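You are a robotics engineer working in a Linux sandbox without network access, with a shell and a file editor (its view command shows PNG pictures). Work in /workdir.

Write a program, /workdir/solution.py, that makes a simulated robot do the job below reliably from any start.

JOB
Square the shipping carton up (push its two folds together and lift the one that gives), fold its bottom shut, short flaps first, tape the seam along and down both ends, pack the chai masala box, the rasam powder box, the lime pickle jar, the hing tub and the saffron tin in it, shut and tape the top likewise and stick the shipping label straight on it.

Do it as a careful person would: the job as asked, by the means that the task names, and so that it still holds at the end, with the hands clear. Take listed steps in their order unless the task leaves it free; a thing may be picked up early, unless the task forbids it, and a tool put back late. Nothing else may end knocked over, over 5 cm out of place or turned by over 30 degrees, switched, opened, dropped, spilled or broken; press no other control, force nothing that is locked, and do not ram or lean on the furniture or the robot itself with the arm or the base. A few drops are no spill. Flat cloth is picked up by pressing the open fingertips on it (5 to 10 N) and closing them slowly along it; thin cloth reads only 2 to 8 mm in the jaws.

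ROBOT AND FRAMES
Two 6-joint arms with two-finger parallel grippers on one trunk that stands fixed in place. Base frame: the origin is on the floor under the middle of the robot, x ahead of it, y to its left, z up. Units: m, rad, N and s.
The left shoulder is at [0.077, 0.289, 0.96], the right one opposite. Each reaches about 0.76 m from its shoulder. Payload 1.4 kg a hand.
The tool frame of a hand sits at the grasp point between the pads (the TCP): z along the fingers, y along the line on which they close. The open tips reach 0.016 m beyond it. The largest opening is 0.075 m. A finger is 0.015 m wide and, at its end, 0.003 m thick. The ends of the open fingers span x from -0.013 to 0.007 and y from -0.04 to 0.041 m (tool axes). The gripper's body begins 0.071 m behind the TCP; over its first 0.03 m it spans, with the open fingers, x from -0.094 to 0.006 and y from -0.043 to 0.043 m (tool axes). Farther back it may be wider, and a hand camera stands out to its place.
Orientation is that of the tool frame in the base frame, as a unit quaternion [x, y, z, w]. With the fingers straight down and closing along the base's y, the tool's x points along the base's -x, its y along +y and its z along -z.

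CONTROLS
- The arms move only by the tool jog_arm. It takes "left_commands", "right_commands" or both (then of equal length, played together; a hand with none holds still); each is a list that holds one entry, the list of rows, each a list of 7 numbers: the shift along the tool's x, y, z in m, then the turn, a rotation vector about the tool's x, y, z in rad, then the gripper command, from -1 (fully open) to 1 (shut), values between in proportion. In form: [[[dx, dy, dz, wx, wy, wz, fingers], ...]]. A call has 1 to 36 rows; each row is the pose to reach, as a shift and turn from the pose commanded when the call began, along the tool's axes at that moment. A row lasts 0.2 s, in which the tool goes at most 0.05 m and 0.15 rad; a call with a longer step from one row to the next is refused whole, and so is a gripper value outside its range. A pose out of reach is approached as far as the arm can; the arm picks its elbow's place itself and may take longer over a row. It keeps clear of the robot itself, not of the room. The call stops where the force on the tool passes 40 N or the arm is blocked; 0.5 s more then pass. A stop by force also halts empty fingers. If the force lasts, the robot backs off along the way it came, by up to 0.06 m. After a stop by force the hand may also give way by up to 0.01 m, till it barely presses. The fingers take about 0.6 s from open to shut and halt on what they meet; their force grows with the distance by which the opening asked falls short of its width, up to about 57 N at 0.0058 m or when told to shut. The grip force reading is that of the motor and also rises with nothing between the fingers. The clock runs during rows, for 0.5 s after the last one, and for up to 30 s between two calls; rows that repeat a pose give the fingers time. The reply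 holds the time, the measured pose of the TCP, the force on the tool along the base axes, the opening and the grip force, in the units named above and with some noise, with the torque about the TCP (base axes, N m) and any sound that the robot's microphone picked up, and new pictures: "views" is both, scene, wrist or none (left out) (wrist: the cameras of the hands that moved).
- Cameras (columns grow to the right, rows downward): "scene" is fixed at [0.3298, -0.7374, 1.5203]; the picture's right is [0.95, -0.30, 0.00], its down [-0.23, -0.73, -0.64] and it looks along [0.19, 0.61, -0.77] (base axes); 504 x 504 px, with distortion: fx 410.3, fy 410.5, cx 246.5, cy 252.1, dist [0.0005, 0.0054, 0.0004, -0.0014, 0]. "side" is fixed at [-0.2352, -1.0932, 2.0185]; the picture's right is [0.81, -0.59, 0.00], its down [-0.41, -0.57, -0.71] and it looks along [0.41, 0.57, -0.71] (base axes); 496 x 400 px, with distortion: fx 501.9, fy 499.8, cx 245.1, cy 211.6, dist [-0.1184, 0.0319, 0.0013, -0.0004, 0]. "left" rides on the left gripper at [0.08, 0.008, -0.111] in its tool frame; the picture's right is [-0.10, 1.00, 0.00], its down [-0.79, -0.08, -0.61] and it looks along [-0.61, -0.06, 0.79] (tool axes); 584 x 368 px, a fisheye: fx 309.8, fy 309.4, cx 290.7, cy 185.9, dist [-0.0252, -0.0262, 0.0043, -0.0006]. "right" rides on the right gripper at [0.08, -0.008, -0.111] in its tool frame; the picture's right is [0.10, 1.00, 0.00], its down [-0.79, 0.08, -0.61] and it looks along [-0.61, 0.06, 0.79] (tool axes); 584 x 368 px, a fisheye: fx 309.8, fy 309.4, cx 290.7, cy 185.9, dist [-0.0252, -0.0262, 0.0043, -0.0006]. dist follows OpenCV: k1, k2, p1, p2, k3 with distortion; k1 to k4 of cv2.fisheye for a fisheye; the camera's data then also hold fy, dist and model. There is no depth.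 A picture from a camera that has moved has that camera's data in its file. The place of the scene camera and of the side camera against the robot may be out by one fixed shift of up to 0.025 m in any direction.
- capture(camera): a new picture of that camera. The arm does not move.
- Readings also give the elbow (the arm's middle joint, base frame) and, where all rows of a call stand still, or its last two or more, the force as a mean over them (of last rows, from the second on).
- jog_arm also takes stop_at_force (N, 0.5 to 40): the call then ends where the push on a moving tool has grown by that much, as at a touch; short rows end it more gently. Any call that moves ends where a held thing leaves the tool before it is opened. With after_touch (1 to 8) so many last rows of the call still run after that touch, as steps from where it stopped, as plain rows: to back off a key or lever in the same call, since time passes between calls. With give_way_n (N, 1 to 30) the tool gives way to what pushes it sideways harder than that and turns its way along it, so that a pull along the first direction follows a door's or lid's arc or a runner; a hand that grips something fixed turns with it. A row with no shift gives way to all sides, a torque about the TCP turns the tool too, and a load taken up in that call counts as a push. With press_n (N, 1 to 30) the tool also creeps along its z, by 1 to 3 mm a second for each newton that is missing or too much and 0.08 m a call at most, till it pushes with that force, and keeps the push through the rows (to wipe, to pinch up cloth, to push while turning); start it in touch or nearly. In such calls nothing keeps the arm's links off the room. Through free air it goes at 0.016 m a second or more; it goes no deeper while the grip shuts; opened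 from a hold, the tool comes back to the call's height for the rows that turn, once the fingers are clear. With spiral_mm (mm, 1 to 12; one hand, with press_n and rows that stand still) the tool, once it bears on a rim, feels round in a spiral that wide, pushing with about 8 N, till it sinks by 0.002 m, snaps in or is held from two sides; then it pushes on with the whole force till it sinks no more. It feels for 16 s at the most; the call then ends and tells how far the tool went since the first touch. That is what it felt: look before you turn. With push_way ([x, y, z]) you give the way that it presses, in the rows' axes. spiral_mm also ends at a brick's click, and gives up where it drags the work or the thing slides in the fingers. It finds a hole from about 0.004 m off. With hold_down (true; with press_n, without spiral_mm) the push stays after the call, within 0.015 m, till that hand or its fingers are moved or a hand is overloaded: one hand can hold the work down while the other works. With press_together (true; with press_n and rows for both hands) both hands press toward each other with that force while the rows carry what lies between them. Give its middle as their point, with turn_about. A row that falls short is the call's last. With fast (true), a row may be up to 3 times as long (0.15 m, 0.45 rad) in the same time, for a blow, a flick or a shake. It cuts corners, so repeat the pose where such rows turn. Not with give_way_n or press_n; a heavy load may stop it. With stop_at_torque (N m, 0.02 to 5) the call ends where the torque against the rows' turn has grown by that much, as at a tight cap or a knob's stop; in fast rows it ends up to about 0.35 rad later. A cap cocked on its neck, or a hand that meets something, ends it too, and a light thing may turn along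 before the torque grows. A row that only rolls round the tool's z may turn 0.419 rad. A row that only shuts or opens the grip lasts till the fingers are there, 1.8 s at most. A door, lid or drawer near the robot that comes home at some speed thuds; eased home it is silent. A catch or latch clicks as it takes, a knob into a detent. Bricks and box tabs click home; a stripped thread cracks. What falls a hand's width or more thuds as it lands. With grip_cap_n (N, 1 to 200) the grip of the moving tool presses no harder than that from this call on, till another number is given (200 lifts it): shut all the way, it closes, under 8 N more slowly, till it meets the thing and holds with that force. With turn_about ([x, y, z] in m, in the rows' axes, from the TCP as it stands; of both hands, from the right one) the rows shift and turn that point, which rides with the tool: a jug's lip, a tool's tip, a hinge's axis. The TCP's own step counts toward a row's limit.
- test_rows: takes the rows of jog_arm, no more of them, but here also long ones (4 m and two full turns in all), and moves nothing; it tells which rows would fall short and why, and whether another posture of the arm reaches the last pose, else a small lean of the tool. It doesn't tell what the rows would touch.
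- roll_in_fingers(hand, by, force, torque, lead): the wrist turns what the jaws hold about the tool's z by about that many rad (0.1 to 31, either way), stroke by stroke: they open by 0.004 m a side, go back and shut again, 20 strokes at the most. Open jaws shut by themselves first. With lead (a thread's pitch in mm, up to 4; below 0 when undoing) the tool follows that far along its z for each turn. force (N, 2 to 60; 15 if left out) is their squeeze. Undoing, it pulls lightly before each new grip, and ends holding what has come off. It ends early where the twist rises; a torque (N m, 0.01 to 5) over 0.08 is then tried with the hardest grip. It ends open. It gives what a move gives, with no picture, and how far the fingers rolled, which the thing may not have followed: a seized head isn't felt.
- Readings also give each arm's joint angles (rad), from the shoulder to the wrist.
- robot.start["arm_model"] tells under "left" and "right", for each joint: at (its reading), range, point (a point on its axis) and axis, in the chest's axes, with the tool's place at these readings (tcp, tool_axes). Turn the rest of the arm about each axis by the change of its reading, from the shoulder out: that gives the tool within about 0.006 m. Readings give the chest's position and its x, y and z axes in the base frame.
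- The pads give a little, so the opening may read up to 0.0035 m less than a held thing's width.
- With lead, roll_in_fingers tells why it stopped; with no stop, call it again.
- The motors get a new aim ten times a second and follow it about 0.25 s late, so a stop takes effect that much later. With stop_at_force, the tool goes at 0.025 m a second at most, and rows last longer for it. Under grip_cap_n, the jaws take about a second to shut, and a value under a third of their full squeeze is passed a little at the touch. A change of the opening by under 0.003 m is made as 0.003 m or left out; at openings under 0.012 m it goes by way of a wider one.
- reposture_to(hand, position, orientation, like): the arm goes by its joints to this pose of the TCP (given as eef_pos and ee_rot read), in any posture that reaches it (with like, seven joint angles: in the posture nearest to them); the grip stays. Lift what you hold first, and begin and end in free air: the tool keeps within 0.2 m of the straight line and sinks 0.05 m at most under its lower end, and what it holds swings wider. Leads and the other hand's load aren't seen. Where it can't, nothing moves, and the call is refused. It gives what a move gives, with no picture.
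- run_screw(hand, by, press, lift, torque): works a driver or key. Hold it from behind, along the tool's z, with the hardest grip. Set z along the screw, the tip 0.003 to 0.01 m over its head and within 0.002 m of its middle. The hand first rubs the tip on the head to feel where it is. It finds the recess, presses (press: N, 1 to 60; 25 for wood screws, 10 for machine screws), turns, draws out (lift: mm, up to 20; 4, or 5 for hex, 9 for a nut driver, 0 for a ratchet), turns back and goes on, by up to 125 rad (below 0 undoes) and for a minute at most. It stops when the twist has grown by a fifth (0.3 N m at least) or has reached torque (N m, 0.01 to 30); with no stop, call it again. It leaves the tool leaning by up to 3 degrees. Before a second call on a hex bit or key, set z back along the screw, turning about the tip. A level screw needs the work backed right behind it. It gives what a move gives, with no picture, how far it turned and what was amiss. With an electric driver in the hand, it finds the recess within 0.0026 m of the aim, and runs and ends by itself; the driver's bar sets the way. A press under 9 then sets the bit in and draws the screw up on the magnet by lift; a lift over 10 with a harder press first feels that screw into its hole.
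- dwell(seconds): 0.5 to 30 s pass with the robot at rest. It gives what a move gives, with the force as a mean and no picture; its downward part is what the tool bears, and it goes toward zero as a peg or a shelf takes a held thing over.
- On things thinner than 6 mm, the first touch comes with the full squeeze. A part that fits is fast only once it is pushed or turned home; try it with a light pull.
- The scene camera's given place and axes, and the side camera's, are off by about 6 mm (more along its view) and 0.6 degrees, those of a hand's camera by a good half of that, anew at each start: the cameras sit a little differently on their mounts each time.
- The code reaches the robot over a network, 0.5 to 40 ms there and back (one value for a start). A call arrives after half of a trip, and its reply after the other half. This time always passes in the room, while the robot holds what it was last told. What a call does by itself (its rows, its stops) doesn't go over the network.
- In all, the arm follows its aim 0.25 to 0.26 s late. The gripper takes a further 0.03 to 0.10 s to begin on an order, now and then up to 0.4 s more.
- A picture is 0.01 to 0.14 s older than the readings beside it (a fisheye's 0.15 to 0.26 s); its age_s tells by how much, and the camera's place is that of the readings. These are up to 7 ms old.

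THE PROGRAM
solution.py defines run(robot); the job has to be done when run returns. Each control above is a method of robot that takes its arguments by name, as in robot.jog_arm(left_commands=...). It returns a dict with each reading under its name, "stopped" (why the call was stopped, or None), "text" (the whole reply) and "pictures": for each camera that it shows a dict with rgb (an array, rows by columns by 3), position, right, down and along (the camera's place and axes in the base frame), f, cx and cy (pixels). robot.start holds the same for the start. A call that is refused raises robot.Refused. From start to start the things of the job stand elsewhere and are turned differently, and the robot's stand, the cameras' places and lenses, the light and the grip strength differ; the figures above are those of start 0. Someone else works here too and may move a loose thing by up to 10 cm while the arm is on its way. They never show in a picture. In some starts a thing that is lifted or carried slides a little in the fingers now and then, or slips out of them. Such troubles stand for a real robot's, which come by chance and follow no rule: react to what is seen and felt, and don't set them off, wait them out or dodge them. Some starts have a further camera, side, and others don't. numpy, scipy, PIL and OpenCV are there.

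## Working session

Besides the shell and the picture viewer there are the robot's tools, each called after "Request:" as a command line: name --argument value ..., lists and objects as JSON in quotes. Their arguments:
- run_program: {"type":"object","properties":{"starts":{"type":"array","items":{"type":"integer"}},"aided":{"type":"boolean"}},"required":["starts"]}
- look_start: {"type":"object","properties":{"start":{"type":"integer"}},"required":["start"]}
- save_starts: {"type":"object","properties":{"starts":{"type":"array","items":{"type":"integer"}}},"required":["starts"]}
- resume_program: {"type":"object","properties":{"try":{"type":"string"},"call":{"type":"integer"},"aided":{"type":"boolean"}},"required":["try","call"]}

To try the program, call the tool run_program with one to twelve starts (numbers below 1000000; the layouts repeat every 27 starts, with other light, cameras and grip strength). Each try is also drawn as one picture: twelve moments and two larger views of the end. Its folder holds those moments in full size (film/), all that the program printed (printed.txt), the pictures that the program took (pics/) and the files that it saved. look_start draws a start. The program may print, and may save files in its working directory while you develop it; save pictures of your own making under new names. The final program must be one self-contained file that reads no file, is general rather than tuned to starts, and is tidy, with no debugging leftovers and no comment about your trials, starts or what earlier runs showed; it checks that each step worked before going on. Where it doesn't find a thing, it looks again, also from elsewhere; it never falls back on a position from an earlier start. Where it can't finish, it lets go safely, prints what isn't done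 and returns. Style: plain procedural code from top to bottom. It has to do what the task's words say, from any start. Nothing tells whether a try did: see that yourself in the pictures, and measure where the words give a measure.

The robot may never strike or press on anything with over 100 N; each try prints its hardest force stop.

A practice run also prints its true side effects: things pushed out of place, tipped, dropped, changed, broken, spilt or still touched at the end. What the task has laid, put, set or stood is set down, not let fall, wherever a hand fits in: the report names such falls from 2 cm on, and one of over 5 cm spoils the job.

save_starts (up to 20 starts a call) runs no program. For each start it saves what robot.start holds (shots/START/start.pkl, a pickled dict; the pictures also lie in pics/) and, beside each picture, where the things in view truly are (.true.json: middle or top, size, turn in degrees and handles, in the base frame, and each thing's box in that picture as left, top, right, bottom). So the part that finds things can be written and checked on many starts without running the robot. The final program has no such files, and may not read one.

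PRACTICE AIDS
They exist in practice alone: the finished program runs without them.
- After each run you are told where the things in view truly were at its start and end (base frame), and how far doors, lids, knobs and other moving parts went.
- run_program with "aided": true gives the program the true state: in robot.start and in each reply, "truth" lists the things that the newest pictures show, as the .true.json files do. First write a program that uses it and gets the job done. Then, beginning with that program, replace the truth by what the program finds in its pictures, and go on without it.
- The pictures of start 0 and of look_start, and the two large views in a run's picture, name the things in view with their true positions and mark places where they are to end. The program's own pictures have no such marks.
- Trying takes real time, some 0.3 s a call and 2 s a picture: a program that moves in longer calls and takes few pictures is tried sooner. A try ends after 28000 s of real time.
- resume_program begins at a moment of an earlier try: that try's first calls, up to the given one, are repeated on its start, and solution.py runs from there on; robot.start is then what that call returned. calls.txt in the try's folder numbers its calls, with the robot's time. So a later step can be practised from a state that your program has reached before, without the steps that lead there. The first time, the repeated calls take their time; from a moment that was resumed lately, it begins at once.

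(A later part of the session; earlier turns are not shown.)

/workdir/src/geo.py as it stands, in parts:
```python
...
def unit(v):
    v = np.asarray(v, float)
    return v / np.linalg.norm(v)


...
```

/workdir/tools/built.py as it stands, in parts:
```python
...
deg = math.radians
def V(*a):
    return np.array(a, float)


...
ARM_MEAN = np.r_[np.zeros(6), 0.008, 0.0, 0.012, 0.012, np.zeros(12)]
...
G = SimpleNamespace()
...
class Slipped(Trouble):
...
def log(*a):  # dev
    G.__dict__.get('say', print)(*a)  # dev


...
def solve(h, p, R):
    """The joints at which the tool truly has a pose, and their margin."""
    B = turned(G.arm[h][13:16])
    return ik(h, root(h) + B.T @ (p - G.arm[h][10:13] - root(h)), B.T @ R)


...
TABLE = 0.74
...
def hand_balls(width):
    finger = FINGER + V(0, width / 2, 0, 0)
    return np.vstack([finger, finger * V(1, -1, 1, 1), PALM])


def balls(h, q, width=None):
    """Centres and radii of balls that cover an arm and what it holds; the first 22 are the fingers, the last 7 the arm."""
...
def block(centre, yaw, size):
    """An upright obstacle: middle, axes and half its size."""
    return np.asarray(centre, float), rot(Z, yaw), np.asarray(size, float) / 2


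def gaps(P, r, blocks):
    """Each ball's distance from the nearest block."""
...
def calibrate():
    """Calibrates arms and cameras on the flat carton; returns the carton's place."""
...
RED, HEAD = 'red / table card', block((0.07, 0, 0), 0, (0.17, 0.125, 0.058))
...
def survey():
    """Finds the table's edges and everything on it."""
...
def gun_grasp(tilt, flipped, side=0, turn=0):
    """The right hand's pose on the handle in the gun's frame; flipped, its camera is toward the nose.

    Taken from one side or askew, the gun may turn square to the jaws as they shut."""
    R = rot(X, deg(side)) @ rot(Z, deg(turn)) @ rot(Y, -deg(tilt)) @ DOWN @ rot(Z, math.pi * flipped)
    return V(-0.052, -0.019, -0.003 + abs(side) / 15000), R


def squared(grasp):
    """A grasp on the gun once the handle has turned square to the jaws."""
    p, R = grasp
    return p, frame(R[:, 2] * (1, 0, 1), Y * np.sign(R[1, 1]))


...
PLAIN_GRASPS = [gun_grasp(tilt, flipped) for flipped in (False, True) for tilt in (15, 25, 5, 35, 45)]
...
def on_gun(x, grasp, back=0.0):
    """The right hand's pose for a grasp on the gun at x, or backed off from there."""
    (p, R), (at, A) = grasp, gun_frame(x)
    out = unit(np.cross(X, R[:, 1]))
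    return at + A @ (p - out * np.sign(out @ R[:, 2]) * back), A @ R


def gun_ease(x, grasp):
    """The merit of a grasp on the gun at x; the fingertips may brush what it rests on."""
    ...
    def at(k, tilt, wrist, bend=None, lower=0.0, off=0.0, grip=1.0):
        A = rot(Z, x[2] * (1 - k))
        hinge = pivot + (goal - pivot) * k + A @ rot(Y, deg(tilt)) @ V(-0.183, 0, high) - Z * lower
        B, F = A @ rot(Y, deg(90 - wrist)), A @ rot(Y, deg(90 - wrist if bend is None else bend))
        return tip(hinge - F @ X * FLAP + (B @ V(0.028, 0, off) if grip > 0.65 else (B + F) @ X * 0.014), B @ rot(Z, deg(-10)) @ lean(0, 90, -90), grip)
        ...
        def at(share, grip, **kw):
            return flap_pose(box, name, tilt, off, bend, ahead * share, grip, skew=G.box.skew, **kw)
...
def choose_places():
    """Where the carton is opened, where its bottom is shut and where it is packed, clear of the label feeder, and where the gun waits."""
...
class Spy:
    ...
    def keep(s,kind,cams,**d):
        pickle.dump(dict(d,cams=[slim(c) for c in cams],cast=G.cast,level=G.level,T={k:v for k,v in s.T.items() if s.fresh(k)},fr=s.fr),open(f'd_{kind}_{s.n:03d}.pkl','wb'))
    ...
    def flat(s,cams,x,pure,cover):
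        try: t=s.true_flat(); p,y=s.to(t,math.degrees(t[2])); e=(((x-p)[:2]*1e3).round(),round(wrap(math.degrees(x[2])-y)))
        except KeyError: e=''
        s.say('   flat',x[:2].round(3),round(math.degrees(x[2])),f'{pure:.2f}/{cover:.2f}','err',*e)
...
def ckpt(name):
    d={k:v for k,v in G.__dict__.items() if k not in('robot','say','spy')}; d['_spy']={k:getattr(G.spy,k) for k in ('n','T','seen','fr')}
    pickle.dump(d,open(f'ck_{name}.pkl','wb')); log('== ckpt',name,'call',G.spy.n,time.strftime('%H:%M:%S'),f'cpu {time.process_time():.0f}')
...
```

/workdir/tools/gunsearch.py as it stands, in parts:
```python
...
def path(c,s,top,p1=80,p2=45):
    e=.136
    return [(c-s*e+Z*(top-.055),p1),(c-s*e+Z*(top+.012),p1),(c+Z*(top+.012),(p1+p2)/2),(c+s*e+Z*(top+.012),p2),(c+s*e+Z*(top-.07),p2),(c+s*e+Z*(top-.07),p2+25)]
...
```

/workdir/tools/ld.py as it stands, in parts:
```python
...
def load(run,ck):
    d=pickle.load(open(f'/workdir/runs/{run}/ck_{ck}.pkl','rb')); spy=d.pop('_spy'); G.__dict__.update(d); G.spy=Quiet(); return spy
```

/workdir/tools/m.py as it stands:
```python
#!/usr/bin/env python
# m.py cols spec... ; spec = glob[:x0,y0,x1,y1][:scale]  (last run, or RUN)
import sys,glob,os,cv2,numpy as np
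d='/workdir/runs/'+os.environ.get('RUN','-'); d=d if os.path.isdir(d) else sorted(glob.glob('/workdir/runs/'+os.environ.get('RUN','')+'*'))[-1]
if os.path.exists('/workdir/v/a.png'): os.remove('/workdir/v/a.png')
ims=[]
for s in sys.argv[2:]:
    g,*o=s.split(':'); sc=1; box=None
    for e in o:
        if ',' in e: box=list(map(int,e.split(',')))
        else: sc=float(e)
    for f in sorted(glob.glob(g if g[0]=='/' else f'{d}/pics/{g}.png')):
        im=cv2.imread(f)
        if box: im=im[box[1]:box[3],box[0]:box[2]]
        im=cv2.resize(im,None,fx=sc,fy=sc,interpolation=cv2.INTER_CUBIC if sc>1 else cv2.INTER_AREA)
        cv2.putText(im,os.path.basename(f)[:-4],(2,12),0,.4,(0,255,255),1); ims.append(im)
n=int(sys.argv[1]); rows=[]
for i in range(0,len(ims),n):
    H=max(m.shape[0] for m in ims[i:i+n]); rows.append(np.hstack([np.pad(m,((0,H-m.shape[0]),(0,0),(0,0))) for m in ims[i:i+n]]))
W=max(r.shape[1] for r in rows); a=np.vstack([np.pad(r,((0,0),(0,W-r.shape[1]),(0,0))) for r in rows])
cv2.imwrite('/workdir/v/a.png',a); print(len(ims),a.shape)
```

View /workdir/v/a.png

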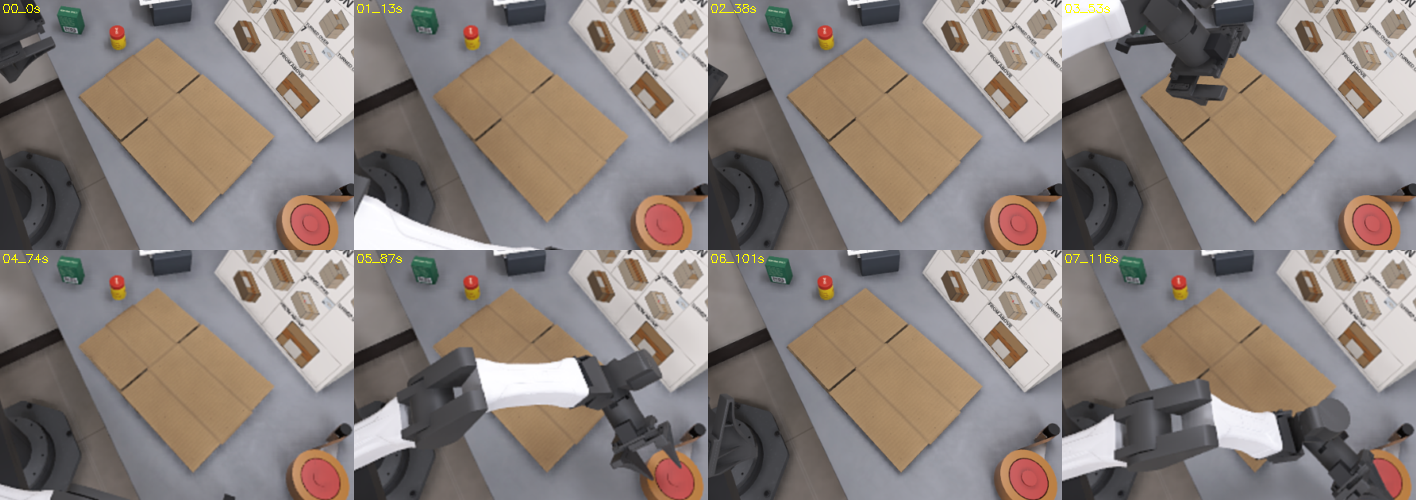

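```bash
cd /workdir; cat tools/dry.py; cat tools/rand.py | head -50; python3 tools/dry.py 26 2>&1 | tail; RUN=124_start134 tools/m.py 3 '/workdir/runs/124_start134/pics/0{36_right,48_right,50_side}.png' '/workdir/runs/124_start134/pics/036_right.png' '/workdir/runs/124_start134/pics/048_right.png' '/workdir/runs/124_start134/pics/050_side.png'
```

```text
"""Kinematic dry run over layouts: dry.py [layouts]; reports the least joint margin and room per stage."""
import sys,os,json,glob,inspect; sys.path.insert(0,'/workdir/tools')
import built as B
from built import *
def truth(s):
    T={}
    for f in glob.glob(f'/workdir/shots/{s}/pics/*.true.json'):
        for t in json.load(open(f))['things']: T[t['name']]=t
    return T
class Quiet:
    def __getattr__(s,n): return lambda *a,**k: None
def dry(s,verbose=False,last=99):
    T=truth(s); st=pickle.load(open(f'/workdir/shots/{s}/start.pkl','rb')); G.__dict__.clear(); begin(SimpleNamespace(start=st)); G.r=dict(G.r); G.spy=Quiet(); G.watchers=[]; out=[]; worst={}; rows=[0]
    G.say=lambda *a: (out.append(' '.join(map(str,a))) if verbose or 'route' in str(a[0]) and a[2]>.005 or 'clear' in a[0] or 'gun way' in a[0] else None)
    b,l=T['shipping carton back wall'],T['shipping carton left wall']; u=unit((V(*l['centre'])-V(*b['centre']))*V(1,1,0)); flat=V(*(V(*b['centre'])+u*.085)[:2],math.atan2(u[1],u[0])-math.pi/2)
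    def fdrive(track,again=0,**kw):
        who=[f.function for f in inspect.stack(0) if f.filename.endswith('built.py') and f.function not in('go','together','travel','fingers','settle','ease','rips','press','<genexpr>')][0]
        for h,tr in track.items():
            for e in tr[::2]+tr[-1:]:
                q=e[0]; G.grip[h]=e[1]; p,R=place_of(h,q); m=min((q-LIM[:,0]).min(),(LIM[:,1]-q).min(),q[2]-.24017); P,r=balls(h,q)
                near={n:gaps(P[22*(n in('table','feeder','label')):],r[22*(n in('table','feeder','label')):],[bl]).min() for n,bl in G.blocks.items() if n[:5] not in('wall ','flap ','carto') and not(n=='table' and len(G.held[h])) and not (who in('pick','put','lower') and n==getattr(G,'cur',None)) and not(who in('take_gun','lay_gun') and n in('gun','handle'))}
                o=other(h); M=whole(o,track[o][min(len(track[o])-1,[id(x) for x in tr].index(id(e)))][0] if o in track else G.q[o]); near['mate']=(np.linalg.norm(P[:,None]-M[0],axis=2)-r[:,None]-M[1]).min()
                n=min(near,key=near.get); w=worst.setdefault((stage[0],who,h[0]),[9,9,'',''])
                if m<w[0]: w[0]=m; w[3]=f'j{np.argmin(np.minimum(q-LIM[:,0]-V(0,0,.205,0,0,0),LIM[:,1]-q))+1}'+(f' {q.round(2)} {p.round(3)}' if 'Q' in os.environ else '')
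                if near[n]<w[1]: w[1:3]=near[n],n
            G.q[h]=tr[-1][0]
        rows[0]+=len(tr)+2.5; G.heard+='rip'
        w=getattr(G,'want',.0215); G.r.update(left_width=w if who in('pick','put','lower') else .003,right_width=.0215 if who in('take_gun','grip_gun') else .003,left_grasp_force=58,right_grasp_force=58)
        return True
    B.drive=fdrive; B.pose=aim; B.settle=lambda *a,**k:None; B.dwell=lambda t:None; B.snap=lambda n:None
    def cal():
        G.empty={h:45 for h in HANDS}; G.q={h:solve(h,*LOOKOUT[h])[0] for h in HANDS}; return flat
    B.calibrate=cal
    edge=EDGE.get(s%27,(.3,.4,-.76,.72))
    B.find_edge=lambda c,ax,lo,hi,al: edge[0] if ax==0 else edge[1] if lo>0 else edge[2]
    B.find_leaflet=lambda c: V(edge[3],-.22,0)
    def thing(c,n,*a):
        G.cur=n; G.goods.setdefault(n,GOODS.get(n))
        if n in G.at: return G.at[n]
        t=T.get({'gun':'red tape gun','label':'shipping label'}.get(n,n)) or dict(centre=(flat[0],flat[1]-.32),yaw=10)
        return V(*t['centre'][:2],deg(wrap(t['yaw']+90*(n=='label'))))
    B.fit_good=lambda c,n,x,t:x; B.fit_gun=lambda c,x,m:x[0]; B.recheck=lambda n:None; B.tape_seen=lambda w:np.ones(len(w),int); B.spot_thing=B.find_good=thing; B.find_label=lambda c,*a: G.at['label']; B.match=lambda c,sh,x,*a:(x,1,1)
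    def sflat(g):
        look(*HANDS); G.blocks['carton']=block((*g[:2],TABLE+.007),g[2],(.272,.41,.014)); return V(*g)
    def sbox(*hands,free=(),close=()):
        look(*hands); G.box.sure=1
        for k in free:
            if k in('far','near') : G.box.flaps[k]=90
        return set_box()
    B.see_flat=sflat; B.see_box=sbox; B.see_lying=lambda g:(look(*HANDS) and g,1)
    ocrack,opick=ORIG; B.crack=lambda *a: ocrack(*a) or True
    def fpick(name,choose):
        def ch(x):
            g=choose(x); G.cur=name
            if g: G.want=g[3]-.001
            return g
        return opick(name,ch)
    B.pick=fpick; stage=[0]
    def fplaces():
        OP()
        if 'WORK' in os.environ: G.work=V(*eval(os.environ['WORK']))
    B.choose_places=fplaces
    def freach(h,p,R):
        q=OR(h,p,R)
        if G.eased>EE:
            who=[f.function for f in inspect.stack(0) if f.filename.endswith('built.py') and f.function not in('go','together','travel','fingers','settle','ease','rips','press','<genexpr>','<dictcomp>')][0]
            k=f'{stage[0]}:{who}/{h[0]}'; eased[k]=max(eased.get(k,0),G.eased)
        return q
    B.sight_gun=lambda b:None; B.check_label=lambda:None; B.roller_at=lambda box:(aim('right')[0]+aim('right')[1]@G.point['right']-box[0])@rot(Z,box[1])
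    B.reach=freach; eased={}
    try:
        for i,(n,f) in enumerate(STEPS[:last+1]): stage[0]=i; f()
    except Trouble as e: out.append(f'TROUBLE {e} '+str({n[:4]:G.at[n].round(2).tolist() for n in (*GOODS,'label')}))
    bad=[f'{k[0]}:{k[1]}/{k[2]}'+(f' m{v[0]:.2f}{v[3]}' if v[0]<MM else '')+(f' {v[2]}{v[1]*1e3:.0f}' if v[1]<GG else '') for k,v in worst.items() if v[0]<MM or v[1]<GG]
    print(s,vars(G).get('bench'),vars(G).get('work'),f'{rows[0]*.2:.0f}s','|',', '.join(bad),'| eased',' '.join(f'{k}={v}' for k,v in eased.items())); [print('     ',o) for o in out]
ORIG=(B.crack,B.pick); OP=B.choose_places; OR=B.reach; EE=int(os.environ.get('EE',2)); MM=float(os.environ.get('MM',.085)); GG=float(os.environ.get('GG',.002))
EDGE=pickle.load(open('/workdir/data/edges.pkl','rb')) if os.path.exists('/workdir/data/edges.pkl') else {}
if __name__=='__main__':
    for s in map(int,sys.argv[1:]): dry(s,'V' in os.environ,int(os.environ.get('LAST',99)))
"""Dry runs on made-up layouts: the carton, table and feeder of one layout with the goods placed at random."""
import dry as D, sys, copy
from dry import *
base=D.truth
def made(seed):
    rng=np.random.default_rng(seed); s=int(rng.choice(sorted(D.EDGE))); T=copy.deepcopy(base(s)); edge=D.EDGE[s]
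    b,l=T['shipping carton back wall'],T['shipping carton left wall']; u=unit((V(*l['centre'])-V(*b['centre']))*V(1,1,0)); c=V(*b['centre'])+u*.085
    lab=T['shipping label']; lab['centre']=[lab['centre'][0]+rng.normal(0,.01),lab['centre'][1]+rng.normal(0,.01),.815]; x=V(*lab['centre'][:2],deg(lab['yaw']+90))
    blocks=[block((*c[:2],TABLE),math.atan2(u[1],u[0])-math.pi/2,(.272,.41,.2)),block(placed(x,V(.013,0,0)),x[2],(.146,.118,.2))]; pts=[]
    pool=[V(*base(k)[n]['centre'][:2]) for k in range(27) for n in GOODS]
    for n in GOODS:
        while True:
            p=pool[rng.integers(len(pool))]+rng.normal(0,.015,2)
            if gaps(V(*p,TABLE)[None],0,blocks)[0]>.055 and all(np.linalg.norm(p-q)>.085 for q in pts) and edge[0]+.04<p[0]<edge[3]-.03 and p[1]<edge[1]-.04: break
        pts.append(p); T[n]=dict(centre=[*p,.77],yaw=rng.uniform(-180,180))
    return s,T
for seed in map(int,sys.argv[1:]):
    s,T=made(seed); D.truth=lambda _:T; print('seed',seed,end=' '); D.dry(s,'V' in os.environ,int(os.environ.get('LAST',6))); D.truth=base; sys.stdout.flush()
26 [ 0.445 -0.22 ] [ 0.428 -0.115] 737s | 0:grip_gun/r handle-13, 4:grip_gun/r handle-13, 6:put/l hing tub-0, 8:grip_gun/r handle-13, 8:roll_top/r mast2, 10:grip_gun/r handle-13 | eased 3:fold_short/r=5
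         clear 0.02012720576431637 0.09152869268613369
         gun way 0.025 [ 0.26  0.   -0.97] [0. 1. 0.]
         gun way 0.025 [ 0.26  0.   -0.97] [0. 1. 0.]
3 (400, 1664, 3)
```

View /workdir/v/a.png

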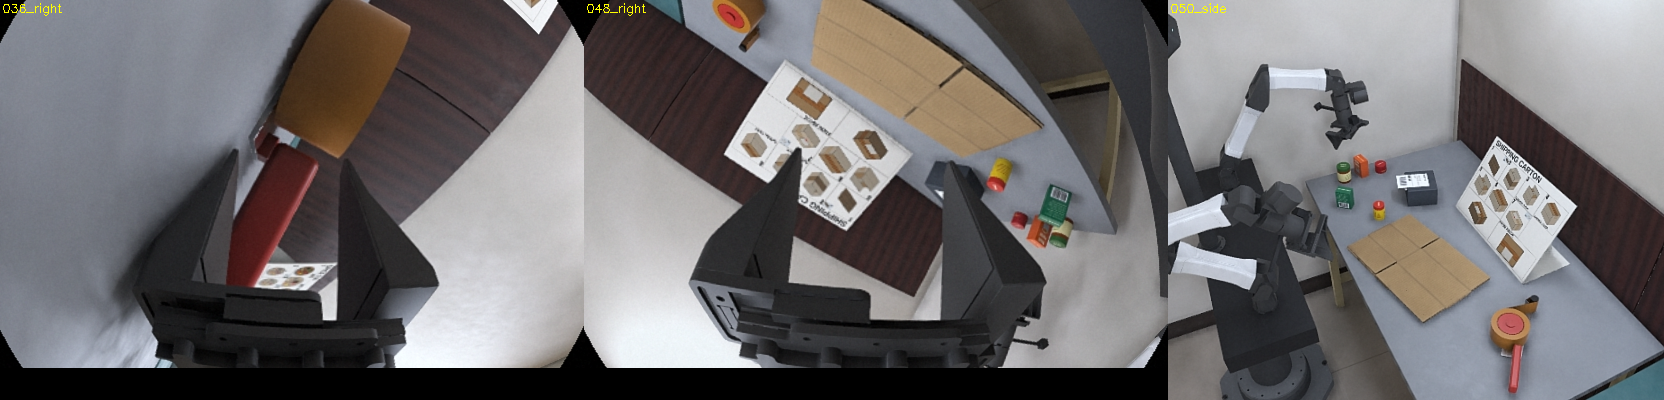

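```bash
cd /workdir; cat > /tmp/expC.py <<'EOF'

_ov=overview
def overview(hands,attempt):
    cams=_ov(hands,attempt); G.spy.keep('over',cams); return cams
def expC():
    G.flat = calibrate()
    G.blocks['carton'] = block((*G.flat[:2], TABLE + 0.007), G.flat[2], (0.272, 0.41, 0.014))
    survey(); choose_places(); ckpt('surveyed')
    log('leaflet',G.at['leaflet'],G.spy.T.get('carton leaflet'))
    log([(round(gun_ease(G.at['gun'],g),3),round(gun_ease(G.rack,g),3)) for g in PLAIN_GRASPS])
EOF
python3 tools/build.py "last=-1,exp=expC" /tmp/expC.py; cat tools/ld.py
```

```text
import sys,pickle,glob
sys.path.insert(0,'/workdir/tools')
import built
from built import *
class Quiet:
    def __getattr__(s,n): return lambda *a,**k: None
def load(run,ck):
    d=pickle.load(open(f'/workdir/runs/{run}/ck_{ck}.pkl','rb')); spy=d.pop('_spy'); G.__dict__.update(d); G.spy=Quiet(); return spy
```

Request:
run_program --starts '[134]' --aided true

```text
start 134: the program ran to its end; ended at 53 s after 27 calls; force stops 0; side effects: none; picture: runs/125_start134/film.png
truly, at the start (base frame, m): shipping carton middle [0.522, -0.152, 0.742], turned -76.0 degrees; chai masala box middle [0.434, 0.143, 0.777], turned 140.0 degrees; shipping carton inside top [0.478, -0.163, 0.828], turned -76.0 degrees; rasam powder box middle [0.557, 0.305, 0.777], turned -79.0 degrees; lime pickle jar middle [0.482, 0.296, 0.775], turned 158.0 degrees; hing tub middle [0.522, 0.029, 0.771], turned 75.0 degrees; saffron tin middle [0.634, 0.293, 0.758], turned 16.0 degrees; shipping label middle [0.679, 0.086, 0.815], turned -109.0 degrees; shipping carton left bottom flap middle [0.426, -0.139, 0.749], turned to 0.0 degrees (shut 90.0, open 0.0); shipping carton front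 bottom flap middle [0.43, -0.174, 0.742], turned to 0.0 degrees (shut 90.0, open 0.0); shipping carton left wall middle [0.513, -0.118, 0.749], turned to 2.0 degrees (shut 90.0, open 0.0); shipping carton back bottom flap middle [0.47, -0.34, 0.752], turned to 0.0 degrees (shut 90.0, open 0.0); shipping carton left top flap middle [0.601, -0.097, 0.749], turned to 0.0 degrees (shut 90.0, open 0.0); shipping carton front top flap middle [0.613, -0.13, 0.742], turned to 0.0 degrees (shut 90.0, open 0.0); shipping carton right bottom flap middle [0.482, -0.373, 0.745], turned to -0.0 degrees (shut 90.0, open 0.0)
truly, at the end (base frame, m): shipping carton middle [0.522, -0.152, 0.742], turned -76.0 degrees; chai masala box middle [0.434, 0.143, 0.777], turned 140.0 degrees; shipping carton inside top [0.478, -0.163, 0.828], turned -76.0 degrees; rasam powder box middle [0.557, 0.305, 0.777], turned -79.0 degrees; lime pickle jar middle [0.482, 0.296, 0.775], turned 158.0 degrees; hing tub middle [0.522, 0.029, 0.771], turned 75.0 degrees; saffron tin middle [0.634, 0.293, 0.758], turned 16.0 degrees; shipping label middle [0.679, 0.086, 0.815], turned -109.0 degrees; shipping carton back bottom flap middle [0.47, -0.34, 0.752], turned to 0.0 degrees (shut 90.0, open 0.0); shipping carton back wall middle [0.561, -0.317, 0.752], turned to 178.0 degrees (shut 90.0, open 0.0); shipping carton right bottom flap middle [0.482, -0.373, 0.745], turned to -0.0 degrees (shut 90.0, open 0.0); shipping carton front bottom flap middle [0.43, -0.174, 0.742], turned to 0.0 degrees (shut 90.0, open 0.0); shipping carton left bottom flap middle [0.426, -0.139, 0.749], turned to 0.0 degrees (shut 90.0, open 0.0); shipping carton left wall middle [0.513, -0.118, 0.749], turned to 2.0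 degrees (shut 90.0, open 0.0); label feeder middle [0.704, 0.077, 0.777], turned -109.0 degrees; shipping carton back top flap middle [0.653, -0.295, 0.752], turned to 0.0 degrees (shut 90.0, open 0.0)
truly, parts that move: shipping carton left bottom flap turns from 90 (shut) to 0 (open) degrees: 0 at the start, 0 to 0 on the way, 0 at the end; shipping carton front bottom flap turns from 90 (shut) to 0 (open) degrees: 0 at the start, 0 to 0 on the way, 0 at the end; shipping carton left wall turns from 90 (shut) to 0 (open) degrees: 2 at the start, 2 to 2 on the way, 2 at the end; shipping carton back bottom flap turns from 90 (shut) to 0 (open) degrees: 0 at the start, 0 to 0 on the way, 0 at the end; shipping carton left top flap turns from 90 (shut) to 0 (open) degrees: 0 at the start, 0 to 0 on the way, 0 at the end; shipping carton front top flap turns from 90 (shut) to 0 (open) degrees: 0 at the start, 0 to 0 on the way, 0 at the end; shipping carton right bottom flap turns from 90 (shut) to 0 (open) degrees: -0 at the start, -0 to -0 on the way, -0 at the end; shipping carton back wall turns from 90 (shut) to 0 (open) degrees: 178 at the start, 178 to 178 on the way, 178 at the end
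```

```bash
cd /workdir; tail -4 runs/125_start134/log.txt | cut -c1-400; cat > /tmp/t.py <<'EOF'
import sys; sys.path.insert(0,'/workdir/tools')
from ld import *
spy=load('125_start134','surveyed')
np.set_printoptions(precision=3,suppress=True,linewidth=200)
for n,b in G.blocks.items(): print(n,b[0],b[2])
x=G.at['gun']
for g in PLAIN_GRASPS[:5]:
    for xx in (x,G.rack):
      for back in (0,.07):
        q,m=solve('right',*on_gun(xx,g,back)); P,r=balls('right',q,.05)
        print(round(m,2),q,{n:round(gaps(P,r,[b]).min(),3) for n,b in G.blocks.items() if gaps(P,r,[b]).min()<.03 and n not in('gun','handle')})
print(G.arm['right'])
EOF
python3 /tmp/t.py
```

```text
[27 53s]    places [ 0.453 -0.24 ] [ 0.443 -0.14 ] [ 0.443 -0.115] [ 0.43   -0.61    0.5236] [ 0.338  0.358 -0.842]
[27 53s] == ckpt surveyed call 27 23:40:14 cpu 12
[27 53s] leaflet [ 0.79   -0.265   0.1047] None
[27 53s] [(-0.087, 0.025), (-0.075, 0.025), (-0.1, np.float64(0.023)), (-0.064, 0.025), (-0.053, 0.025), (-0.064, 0.025), (-0.056, 0.025), (-0.074, 0.025), (-0.049, 0.025), (-0.043, 0.025)]
carton [ 0.54  -0.233  0.747] [0.136 0.205 0.007]
wall [0.5   0.468 1.   ] [1.   0.05 1.  ]
stand [0.   0.   0.68] [0.16  0.45  0.205]
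mast [-0.02  0.    1.2 ] [0.05 0.05 0.35]
table [ 0.669 -0.242  0.7  ] [0.331 0.6   0.04 ]
leaflet [ 0.91  -0.252  0.855] [0.164 0.22  0.035]
gun [ 0.681 -0.571  0.769] [0.085 0.062 0.029]
handle [ 0.562 -0.672  0.769] [0.07  0.011 0.017]
hing tub [0.523 0.029 0.771] [0.018 0.018 0.031]
saffron tin [0.636 0.291 0.758] [0.021 0.021 0.018]
lime pickle jar [0.483 0.296 0.775] [0.024 0.024 0.035]
chai masala box [0.436 0.144 0.777] [0.028 0.017 0.037]
rasam powder box [0.561 0.305 0.777] [0.028 0.017 0.037]
feeder [0.704 0.077 0.777] [0.06  0.059 0.037]
label [0.679 0.085 0.813] [0.057 0.038 0.002]
-0.93 [-0.599  1.498  0.24   1.311  1.337 -1.17 ] {'table': np.float64(0.002)}
-1.03 [-0.598  1.385  0.24   1.423  1.337 -1.169] {}
0.63 [-0.824  1.021  1.162  0.906  1.325 -1.337] {'table': np.float64(0.01)}
0.42 [-0.823  0.931  1.044  1.113  1.326 -1.336] {}
-0.78 [-0.643  1.501  0.24   1.253  1.17  -1.195] {'table': np.float64(0.004)}
-0.88 [-0.642  1.386  0.24   1.368  1.17  -1.194] {}
0.67 [-0.885  0.994  1.223  0.854  1.151 -1.389] {'table': np.float64(0.01)}
0.48 [-0.884  0.897  1.116  1.058  1.151 -1.388] {}
-1.1 [-0.556  1.504  0.24   1.37   1.499 -1.137] {'table': np.float64(0.002)}
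-1.19 [-0.555  1.394  0.24   1.48   1.499 -1.137] {}
0.55 [-0.765  1.073  1.071  0.981  1.496 -1.284] {'table': np.float64(0.01)}
0.35 [-0.764  0.989  0.947  1.189  1.496 -1.283] {}
-0.65 [-0.688  1.514  0.24   1.192  0.999 -1.211] {'table': np.float64(0.006)}
-0.74 [-0.687  1.395  0.24   1.31   1.    -1.21 ] {}
0.62 [-0.945  0.993  1.259  0.823  0.974 -1.443] {'table': np.float64(0.01)}
0.51 [-0.944  0.887  1.165  1.021  0.974 -1.442] {}
-0.53 [-0.731  1.536  0.24   1.126  0.827 -1.217] {'table': np.float64(0.009)}
-0.61 [-0.73   1.414  0.24   1.246  0.827 -1.216] {}
0.56 [-1.003  1.016  1.268  0.816  0.797 -1.504] {'table': np.float64(0.011)}
0.53 [-1.001  0.9    1.191  1.006  0.797 -1.502] {}
[ 0.005  0.005  0.011  0.006  0.017  0.014  0.007 -0.005  0.012  0.015  0.004  0.001  0.002  0.001 -0.012  0.004  0.005 -0.001 -0.003 -0.006 -0.001 -0.002]
```

```bash
cd /workdir; cat > /tmp/t2.py <<'EOF'
import sys,re,os; sys.path.insert(0,'/workdir/tools')
from ld import *
import json
load('125_start134','surveyed')
G.arm['right']=ARM_MEAN.copy()
for n in list(G.blocks):
    if n not in('table','wall','stand','mast'): del G.blocks[n]
G.blocks['table']=block((.6,-.3,TABLE-.04),0,(.8,1.4,.08))
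L={}
for f in sorted(glob.glob('/workdir/runs/*_start*/log.txt')):
    run=f.split('/')[3]; s=int(run.split('start')[1]); t=open(f).read()
    if '== 0 clearing' not in t and 'calibrated' not in t: continue
    m=re.search(r'found gun \[ *([-\d.]+) +([-\d.]+) +([-\d.]+) *\]',t)
    e=L.setdefault(s%27,dict(x=None,ok=[],full=[]))
    if m: e['x']=V(*map(float,m.groups()))
    if 'ckpt 1 ' in t: e['ok'].append(run)
    if 'ckpt 11' in t: e['full'].append(run[:3])
for k in range(27):
    e=L.get(k); 
    T={}
    for f in glob.glob(f'/workdir/shots/{k}/pics/*.true.json'):
        for t in json.load(open(f))['things']: T[t['name']]=t
    tr=T.get('red tape gun')
    x=e['x'] if e and e['x'] is not None else tr and V(*tr['centre'][:2],deg(tr['yaw']))
    print(k,None if x is None else (x[:2],round(math.degrees(x[2])),round(max(gun_ease(x,g) for g in PLAIN_GRASPS),3)),'shot' if tr else '-',e and e['ok'][-1:],e and e['full'])
EOF
python3 /tmp/t2.py
```

```text
0 (array([ 0.5389, -0.5754]), 11, 0.025) - ['101_start0'] []
1 (array([ 0.51 , -0.575]), 21, 0.025) - ['119_start28'] ['101', '119']
2 (array([ 0.548, -0.586]), 27, 0.025) - ['121_start29'] ['121']
3 (array([ 0.5257, -0.6037]), 15, 0.025) - ['101_start3'] []
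4 (array([ 0.48 , -0.467]), 5, 0.025) - ['121_start31'] ['121']
5 (array([ 0.491, -0.528]), 10, 0.025) - ['119_start32'] ['119']
6 (array([ 0.609, -0.523]), 4, 0.025) - ['120_start33'] []
7 (array([ 0.6094, -0.5368]), -3, 0.025) - ['103_start7'] ['103']
8 (array([ 0.431, -0.483]), 9, 0.025) - ['121_start35'] ['121']
9 (array([ 0.485, -0.553]), 0, 0.025) - ['120_start36'] ['120']
10 (array([ 0.578, -0.566]), -2, 0.025) - ['104_start64'] ['098']
11 (array([ 0.4982, -0.5597]), 31, 0.025) - ['103_start11'] ['103']
12 (array([ 0.5456, -0.4684]), 31, 0.025) - ['104_start39'] ['104']
13 (array([ 0.545, -0.51 ]), -2, 0.025) - ['119_start40'] ['119']
14 None - None None
15 None - None None
16 (array([ 0.4374, -0.572 ]), 10, 0.025) - ['104_start43'] ['104']
17 (array([ 0.507, -0.601]), 30, 0.025) - ['124_start125'] []
18 (array([ 0.537, -0.574]), 11, 0.025) - ['124_start126'] []
19 (array([ 0.5843, -0.5528]), -10, 0.025) - ['103_start19'] ['103']
20 (array([ 0.471, -0.572]), 13, 0.025) - ['120_start47'] ['120']
21 (array([ 0.487, -0.537]), 11, 0.025) - ['124_start129'] ['124']
22 (array([ 0.633, -0.605]), -2, 0.025) - ['121_start49'] ['121']
23 (array([ 0.4789, -0.5658]), 4, 0.025) - ['103_start23'] ['103']
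24 (array([ 0.5516, -0.5041]), 20, 0.025) - ['104_start51'] ['104']
25 (array([ 0.629, -0.518]), 23, 0.025) - ['120_start52'] ['120']
26 (array([ 0.623, -0.61 ]), 34, -0.044) - [] []
```

```bash
cd /workdir; cat > /tmp/t3.py <<'EOF'
import sys,re,os; sys.path.insert(0,'/workdir/tools')
from ld import *
load('125_start134','surveyed')
np.set_printoptions(precision=2,suppress=True,linewidth=200)
x=G.at['gun']; hand=hand_balls(.05)
rows=[]
for way in itertools.product((30,45,52,60),(False,True),range(-45,46,15),(0,-12,12,-25,25)):
    g=gun_grasp(*way); p,R=g
    clear=gaps(p + hand[:, :3] @ R.T, hand[:, 3], [HEAD]).min()
    e=gun_ease(x,g)
    if e>0: rows.append((round(e,3),way,round(clear,3),round(gun_ease(G.rack,squared(g)),3)))
for r in sorted(rows,key=lambda r:-abs(gun_grasp(*r[1])[1][1,1]))[:30]: print(r)
sh=unit(V(.06,-.3)-x[:2])
for d in (0,.01,.02,.03,.035):
    print(d,[round(max(gun_ease(x+V(*(sh*d),deg(t)),g) for g in PLAIN_GRASPS),3) for t in (0,-5,-10,-15,-20,-24)],[round(max(gun_ease(x+V(*(sh*d),deg(t)),gun_grasp(55,f)) for f in(0,1)),3) for t in (0,-5,-10,-15,-20,-24)])
EOF
python3 /tmp/t3.py; grep -n "def ik" -A42 src/geo.py
```

```text
(0.004, (45, False, -15, 0), np.float64(0.018), 0.025)
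(np.float64(0.013), (52, False, -15, 0), np.float64(0.018), 0.025)
(0.01, (30, False, -15, -12), np.float64(0.01), 0.025)
(np.float64(0.023), (45, False, -15, -12), np.float64(0.013), 0.025)
(np.float64(0.005), (52, False, -15, -12), np.float64(0.013), 0.025)
(np.float64(0.012), (52, False, 0, -25), np.float64(0.008), 0.025)
(0.025, (30, False, -15, -25), np.float64(0.005), 0.025)
(np.float64(0.015), (45, False, -15, -25), np.float64(0.009), 0.025)
(0.025, (30, False, -30, 0), np.float64(0.016), 0.025)
(np.float64(0.017), (30, True, -30, 0), np.float64(0.024), 0.025)
(0.025, (45, False, -30, 0), np.float64(0.018), 0.025)
(np.float64(0.005), (45, True, -30, 0), np.float64(0.022), np.float64(0.024))
(np.float64(0.014), (52, False, -30, 0), np.float64(0.018), 0.025)
(0.025, (30, False, -30, -12), np.float64(0.009), 0.025)
(0.025, (30, False, -30, 12), np.float64(0.014), 0.025)
(np.float64(0.021), (30, True, -30, 12), np.float64(0.019), 0.025)
(np.float64(0.014), (45, False, -30, -12), np.float64(0.013), 0.025)
(0.025, (45, False, -30, 12), np.float64(0.013), 0.025)
(np.float64(0.011), (60, False, -30, 12), np.float64(0.013), 0.025)
(0.025, (52, False, -30, 12), np.float64(0.013), 0.025)
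(0.025, (30, False, -30, -25), np.float64(0.003), 0.025)
(0.024, (30, False, -30, 25), np.float64(0.01), 0.025)
(np.float64(0.02), (30, False, -45, 0), np.float64(0.01), 0.025)
(np.float64(0.016), (30, True, -45, 0), np.float64(0.024), 0.025)
(np.float64(0.022), (45, False, -45, 0), np.float64(0.018), 0.025)
(np.float64(0.014), (52, False, -45, 0), np.float64(0.018), 0.025)
(np.float64(0.022), (30, False, -45, -12), np.float64(0.003), 0.025)
(np.float64(0.02), (30, False, -45, 12), np.float64(0.014), 0.025)
(np.float64(0.002), (30, True, -45, -12), np.float64(0.019), 0.025)
(np.float64(0.005), (45, False, -45, -12), np.float64(0.013), 0.025)
0 [-0.043, -0.025, -0.006, np.float64(-0.01), 0.018, 0.025] [-0.042, -0.021, np.float64(-0.007), np.float64(0.005), np.float64(0.005), np.float64(0.005)]
0.01 [-0.036, -0.017, np.float64(-0.002), -0.005, 0.025, 0.025] [-0.035, -0.014, np.float64(0.005), np.float64(0.005), np.float64(0.005), np.float64(0.005)]
0.02 [-0.029, -0.01, np.float64(0.0), 0.025, 0.025, 0.025] [-0.028, -0.007, np.float64(0.005), np.float64(0.005), np.float64(0.005), np.float64(0.005)]
0.03 [-0.022, np.float64(0.009), 0.01, 0.025, 0.025, 0.025] [-0.021, 0.003, np.float64(0.005), np.float64(0.005), np.float64(0.005), np.float64(0.005)]
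0.035 [-0.018, np.float64(0.009), 0.021, 0.025, 0.025, 0.025] [-0.018, np.float64(0.005), np.float64(0.005), np.float64(0.005), np.float64(0.005), np.float64(0.005)]
49:def ik(hand, p, R):
50-    """Joints for a tool pose, and how far they are from their ends (below zero: out of reach)."""
51-    s = 1.0 if hand == 'right' else -1.0
52-    w = p + R @ V(-0.044, 0, -0.1663) - V(0.06, -0.3 * s, 0.96)
53-    a = math.atan2(w[1], w[0])
54-    L = rot(Z, -a) @ R
55-    yaw = math.asin(max(-1, min(1, L[1, 2])))
56-    pitch = math.atan2(-L[2, 2], L[0, 2])
57-    if pitch < -math.pi / 2:
58-        pitch += 2 * math.pi
59-    M = (rot(Y, pitch) @ rot(Z, yaw)).T @ L
60-    roll = math.atan2(M[2, 1], M[1, 1])
61-    r = math.hypot(w[0], w[1]) - 0.02 - 0.074 * math.cos(pitch)
62-    h = w[2] + 0.074 * math.sin(pitch)
63-    l1, l2, d = 0.264, 0.25224, math.hypot(r, h)
64-    c = (d * d - l1 * l1 - l2 * l2) / (2 * l1 * l2)
65-    e = math.acos(max(-1, min(1, c)))
66-    q2 = math.atan2(r, h) - math.atan2(l2 * math.sin(e), l1 + l2 * math.cos(e))
67-    q3 = e + 0.24017
68-    q4 = pitch - q2 - (q3 - math.pi / 2)
69-    q = V(s * a, q2, q3, q4, math.pi / 2 - s * yaw, s * roll)
70-    margin = min((q - LIM[:, 0]).min(), (LIM[:, 1] - q).min(), e if c < 1 else (l1 + l2 - d) * 10)
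71-    return q, margin
72-
73-
74-def fk(hand, q, jac=False):
75-    """The tool's pose at some joints; with jac also the Jacobian and the joints' places."""
76-    s = 1.0 if hand == 'right' else -1.0
77-    p, R = V(0.06, -0.3 * s, 0.96), np.eye(3)
78-    pts, axes = [], []
79-    for off, ax, a in ((V(0, 0, 0), s * Z, q[0]), (V(0.02, 0, 0), Y, q[1]),
80-                       (V(0, 0, 0.264), Y, q[2] - math.pi / 2), (V(0.245, 0, 0.06), Y, q[3]),
81-                       (V(0.074, 0, 0), -s * Z, q[4] - math.pi / 2), (V(0, 0, 0), s * X, q[5])):
82-        p = p + R @ off
83-        pts.append(p)
84-        axes.append(R @ ax)
85-        R = R @ rot(ax, a)
86-    p, R = p + R @ V(0.1663, 0, -0.044), R @ np.column_stack([-Z, Y, X])
87-    if jac:
88-        return p, R, np.hstack([np.cross(axes, p - np.array(pts)), axes]).T, pts
89-    return p, R
90-
91-
```

```bash
cd /workdir; for f in runs/1{1[2-9],2[0-3]}_start*/log.txt; do awk -v r=$(basename $(dirname $f)) '/hunt/{if(!h){h=$0}} /found gun/{n=split($0,a," "); if(h!=""){print r, substr(h,index(h,"hunt"),16), substr($0,index($0,"found gun")+10)}; if (h=="" && $0 ~ /\[ *[-0-9.]+ +[-0-9.]+ +[-0-9.]+ +[-0-9.]+/ ) print r,"   close",substr($0,index($0,"found gun")+10); h=""} /gripped gun|gun way/{if(0)print}' $f; done 2>/dev/null | awk '{print}' | cut -c1-120 | awk '!( $0 ~ /0\.9[5-9] 0\.[0-9]*$/ && $0 !~ /close/)' | head -40; echo; grep -h "gun way" runs/1{1[2-9],2[0-3]}_start*/log.txt | grep -v "\[0. 1. 0.\]\|\[ *-*0. *-*1. *-*0.\]" | cut -c1-100
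```

```text
112_start43 hunt 1134 33.0 [ [ 0.386 -0.137 -3.842  0.238 -0.322  0.834] 0.9 0.84
112_start43    close [ 0.412 -0.178 -3.51   0.235 -0.608  0.398] 0.92 0.51
112_start43    close [ 0.399 -0.181 -3.343  0.231 -0.459  0.26 ] 0.89 0.49
112_start43 hunt 1174 33.5 [ [ 0.393 -0.119  2.461  0.206 -0.367 -1.599] 0.88 0.83
112_start43 hunt 273 19.6 [  [ 0.426 -0.177  2.586  0.216 -0.558 -0.015] 0.8 0.61
113_start43 hunt 1431 37.6 [ [ 0.707 -0.311  1.694 -0.008 -0.032  0.006] 0.92 0.84
114_start43    close [ 0.472 -0.199  0.144  0.204 -0.124  1.602] 0.98 0.85
115_start43 hunt 1298 37.3 [ [ 0.44  -0.149  2.427  0.202 -0.459 -1.635] 0.92 0.85
115_start43    close [ 0.431 -0.158  2.5    0.218 -0.512 -1.624] 0.93 0.79
116_start43 hunt 1423 37.4 [ [ 0.708 -0.311  1.692 -0.01  -0.038  0.009] 0.92 0.84
117_start43    close [ 0.415 -0.482  1.4    0.027 -0.426 -1.581] 0.99 0.95
118_start43 hunt 917 38.6 [  [ 0.598 -0.291  2.482  0.016 -0.404 -1.585] 0.94 0.86
118_start43    close [ 0.597 -0.293  2.468  0.021 -0.401 -1.541] 0.94 0.83

[199 367s]    gun way -0 [ 0.   -0.97  0.26] [0.42 0.23 0.88]
[232 417s]    gun way -0.06 [-0.26 -0.68 -0.68] [ 0.   -0.71  0.71]
[195 357s]    gun way 0.004 [ 0.5  -0.75 -0.43] [ 0.    0.5  -0.87]
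[195 361s]    gun way 0.012 [ 0.87 -0.5  -0.  ] [ 0.  0. -1.]
[195 359s]    gun way 0.021 [-0.5   0.43 -0.75] [ 0.   -0.87 -0.5 ]
[195 357s]    gun way 0.004 [ 0.5  -0.75 -0.43] [ 0.    0.5  -0.87]
[195 357s]    gun way 0.025 [-0.26  0.97 -0.  ] [ 0. -0. -1.]
[195 358s]    gun way 0.017 [-0.5   0.22 -0.84] [ 0.   -0.97 -0.26]
[347 585s]    gun way 0.025 [-0.5  -0.22 -0.84] [ 0.   -0.97  0.26]
```

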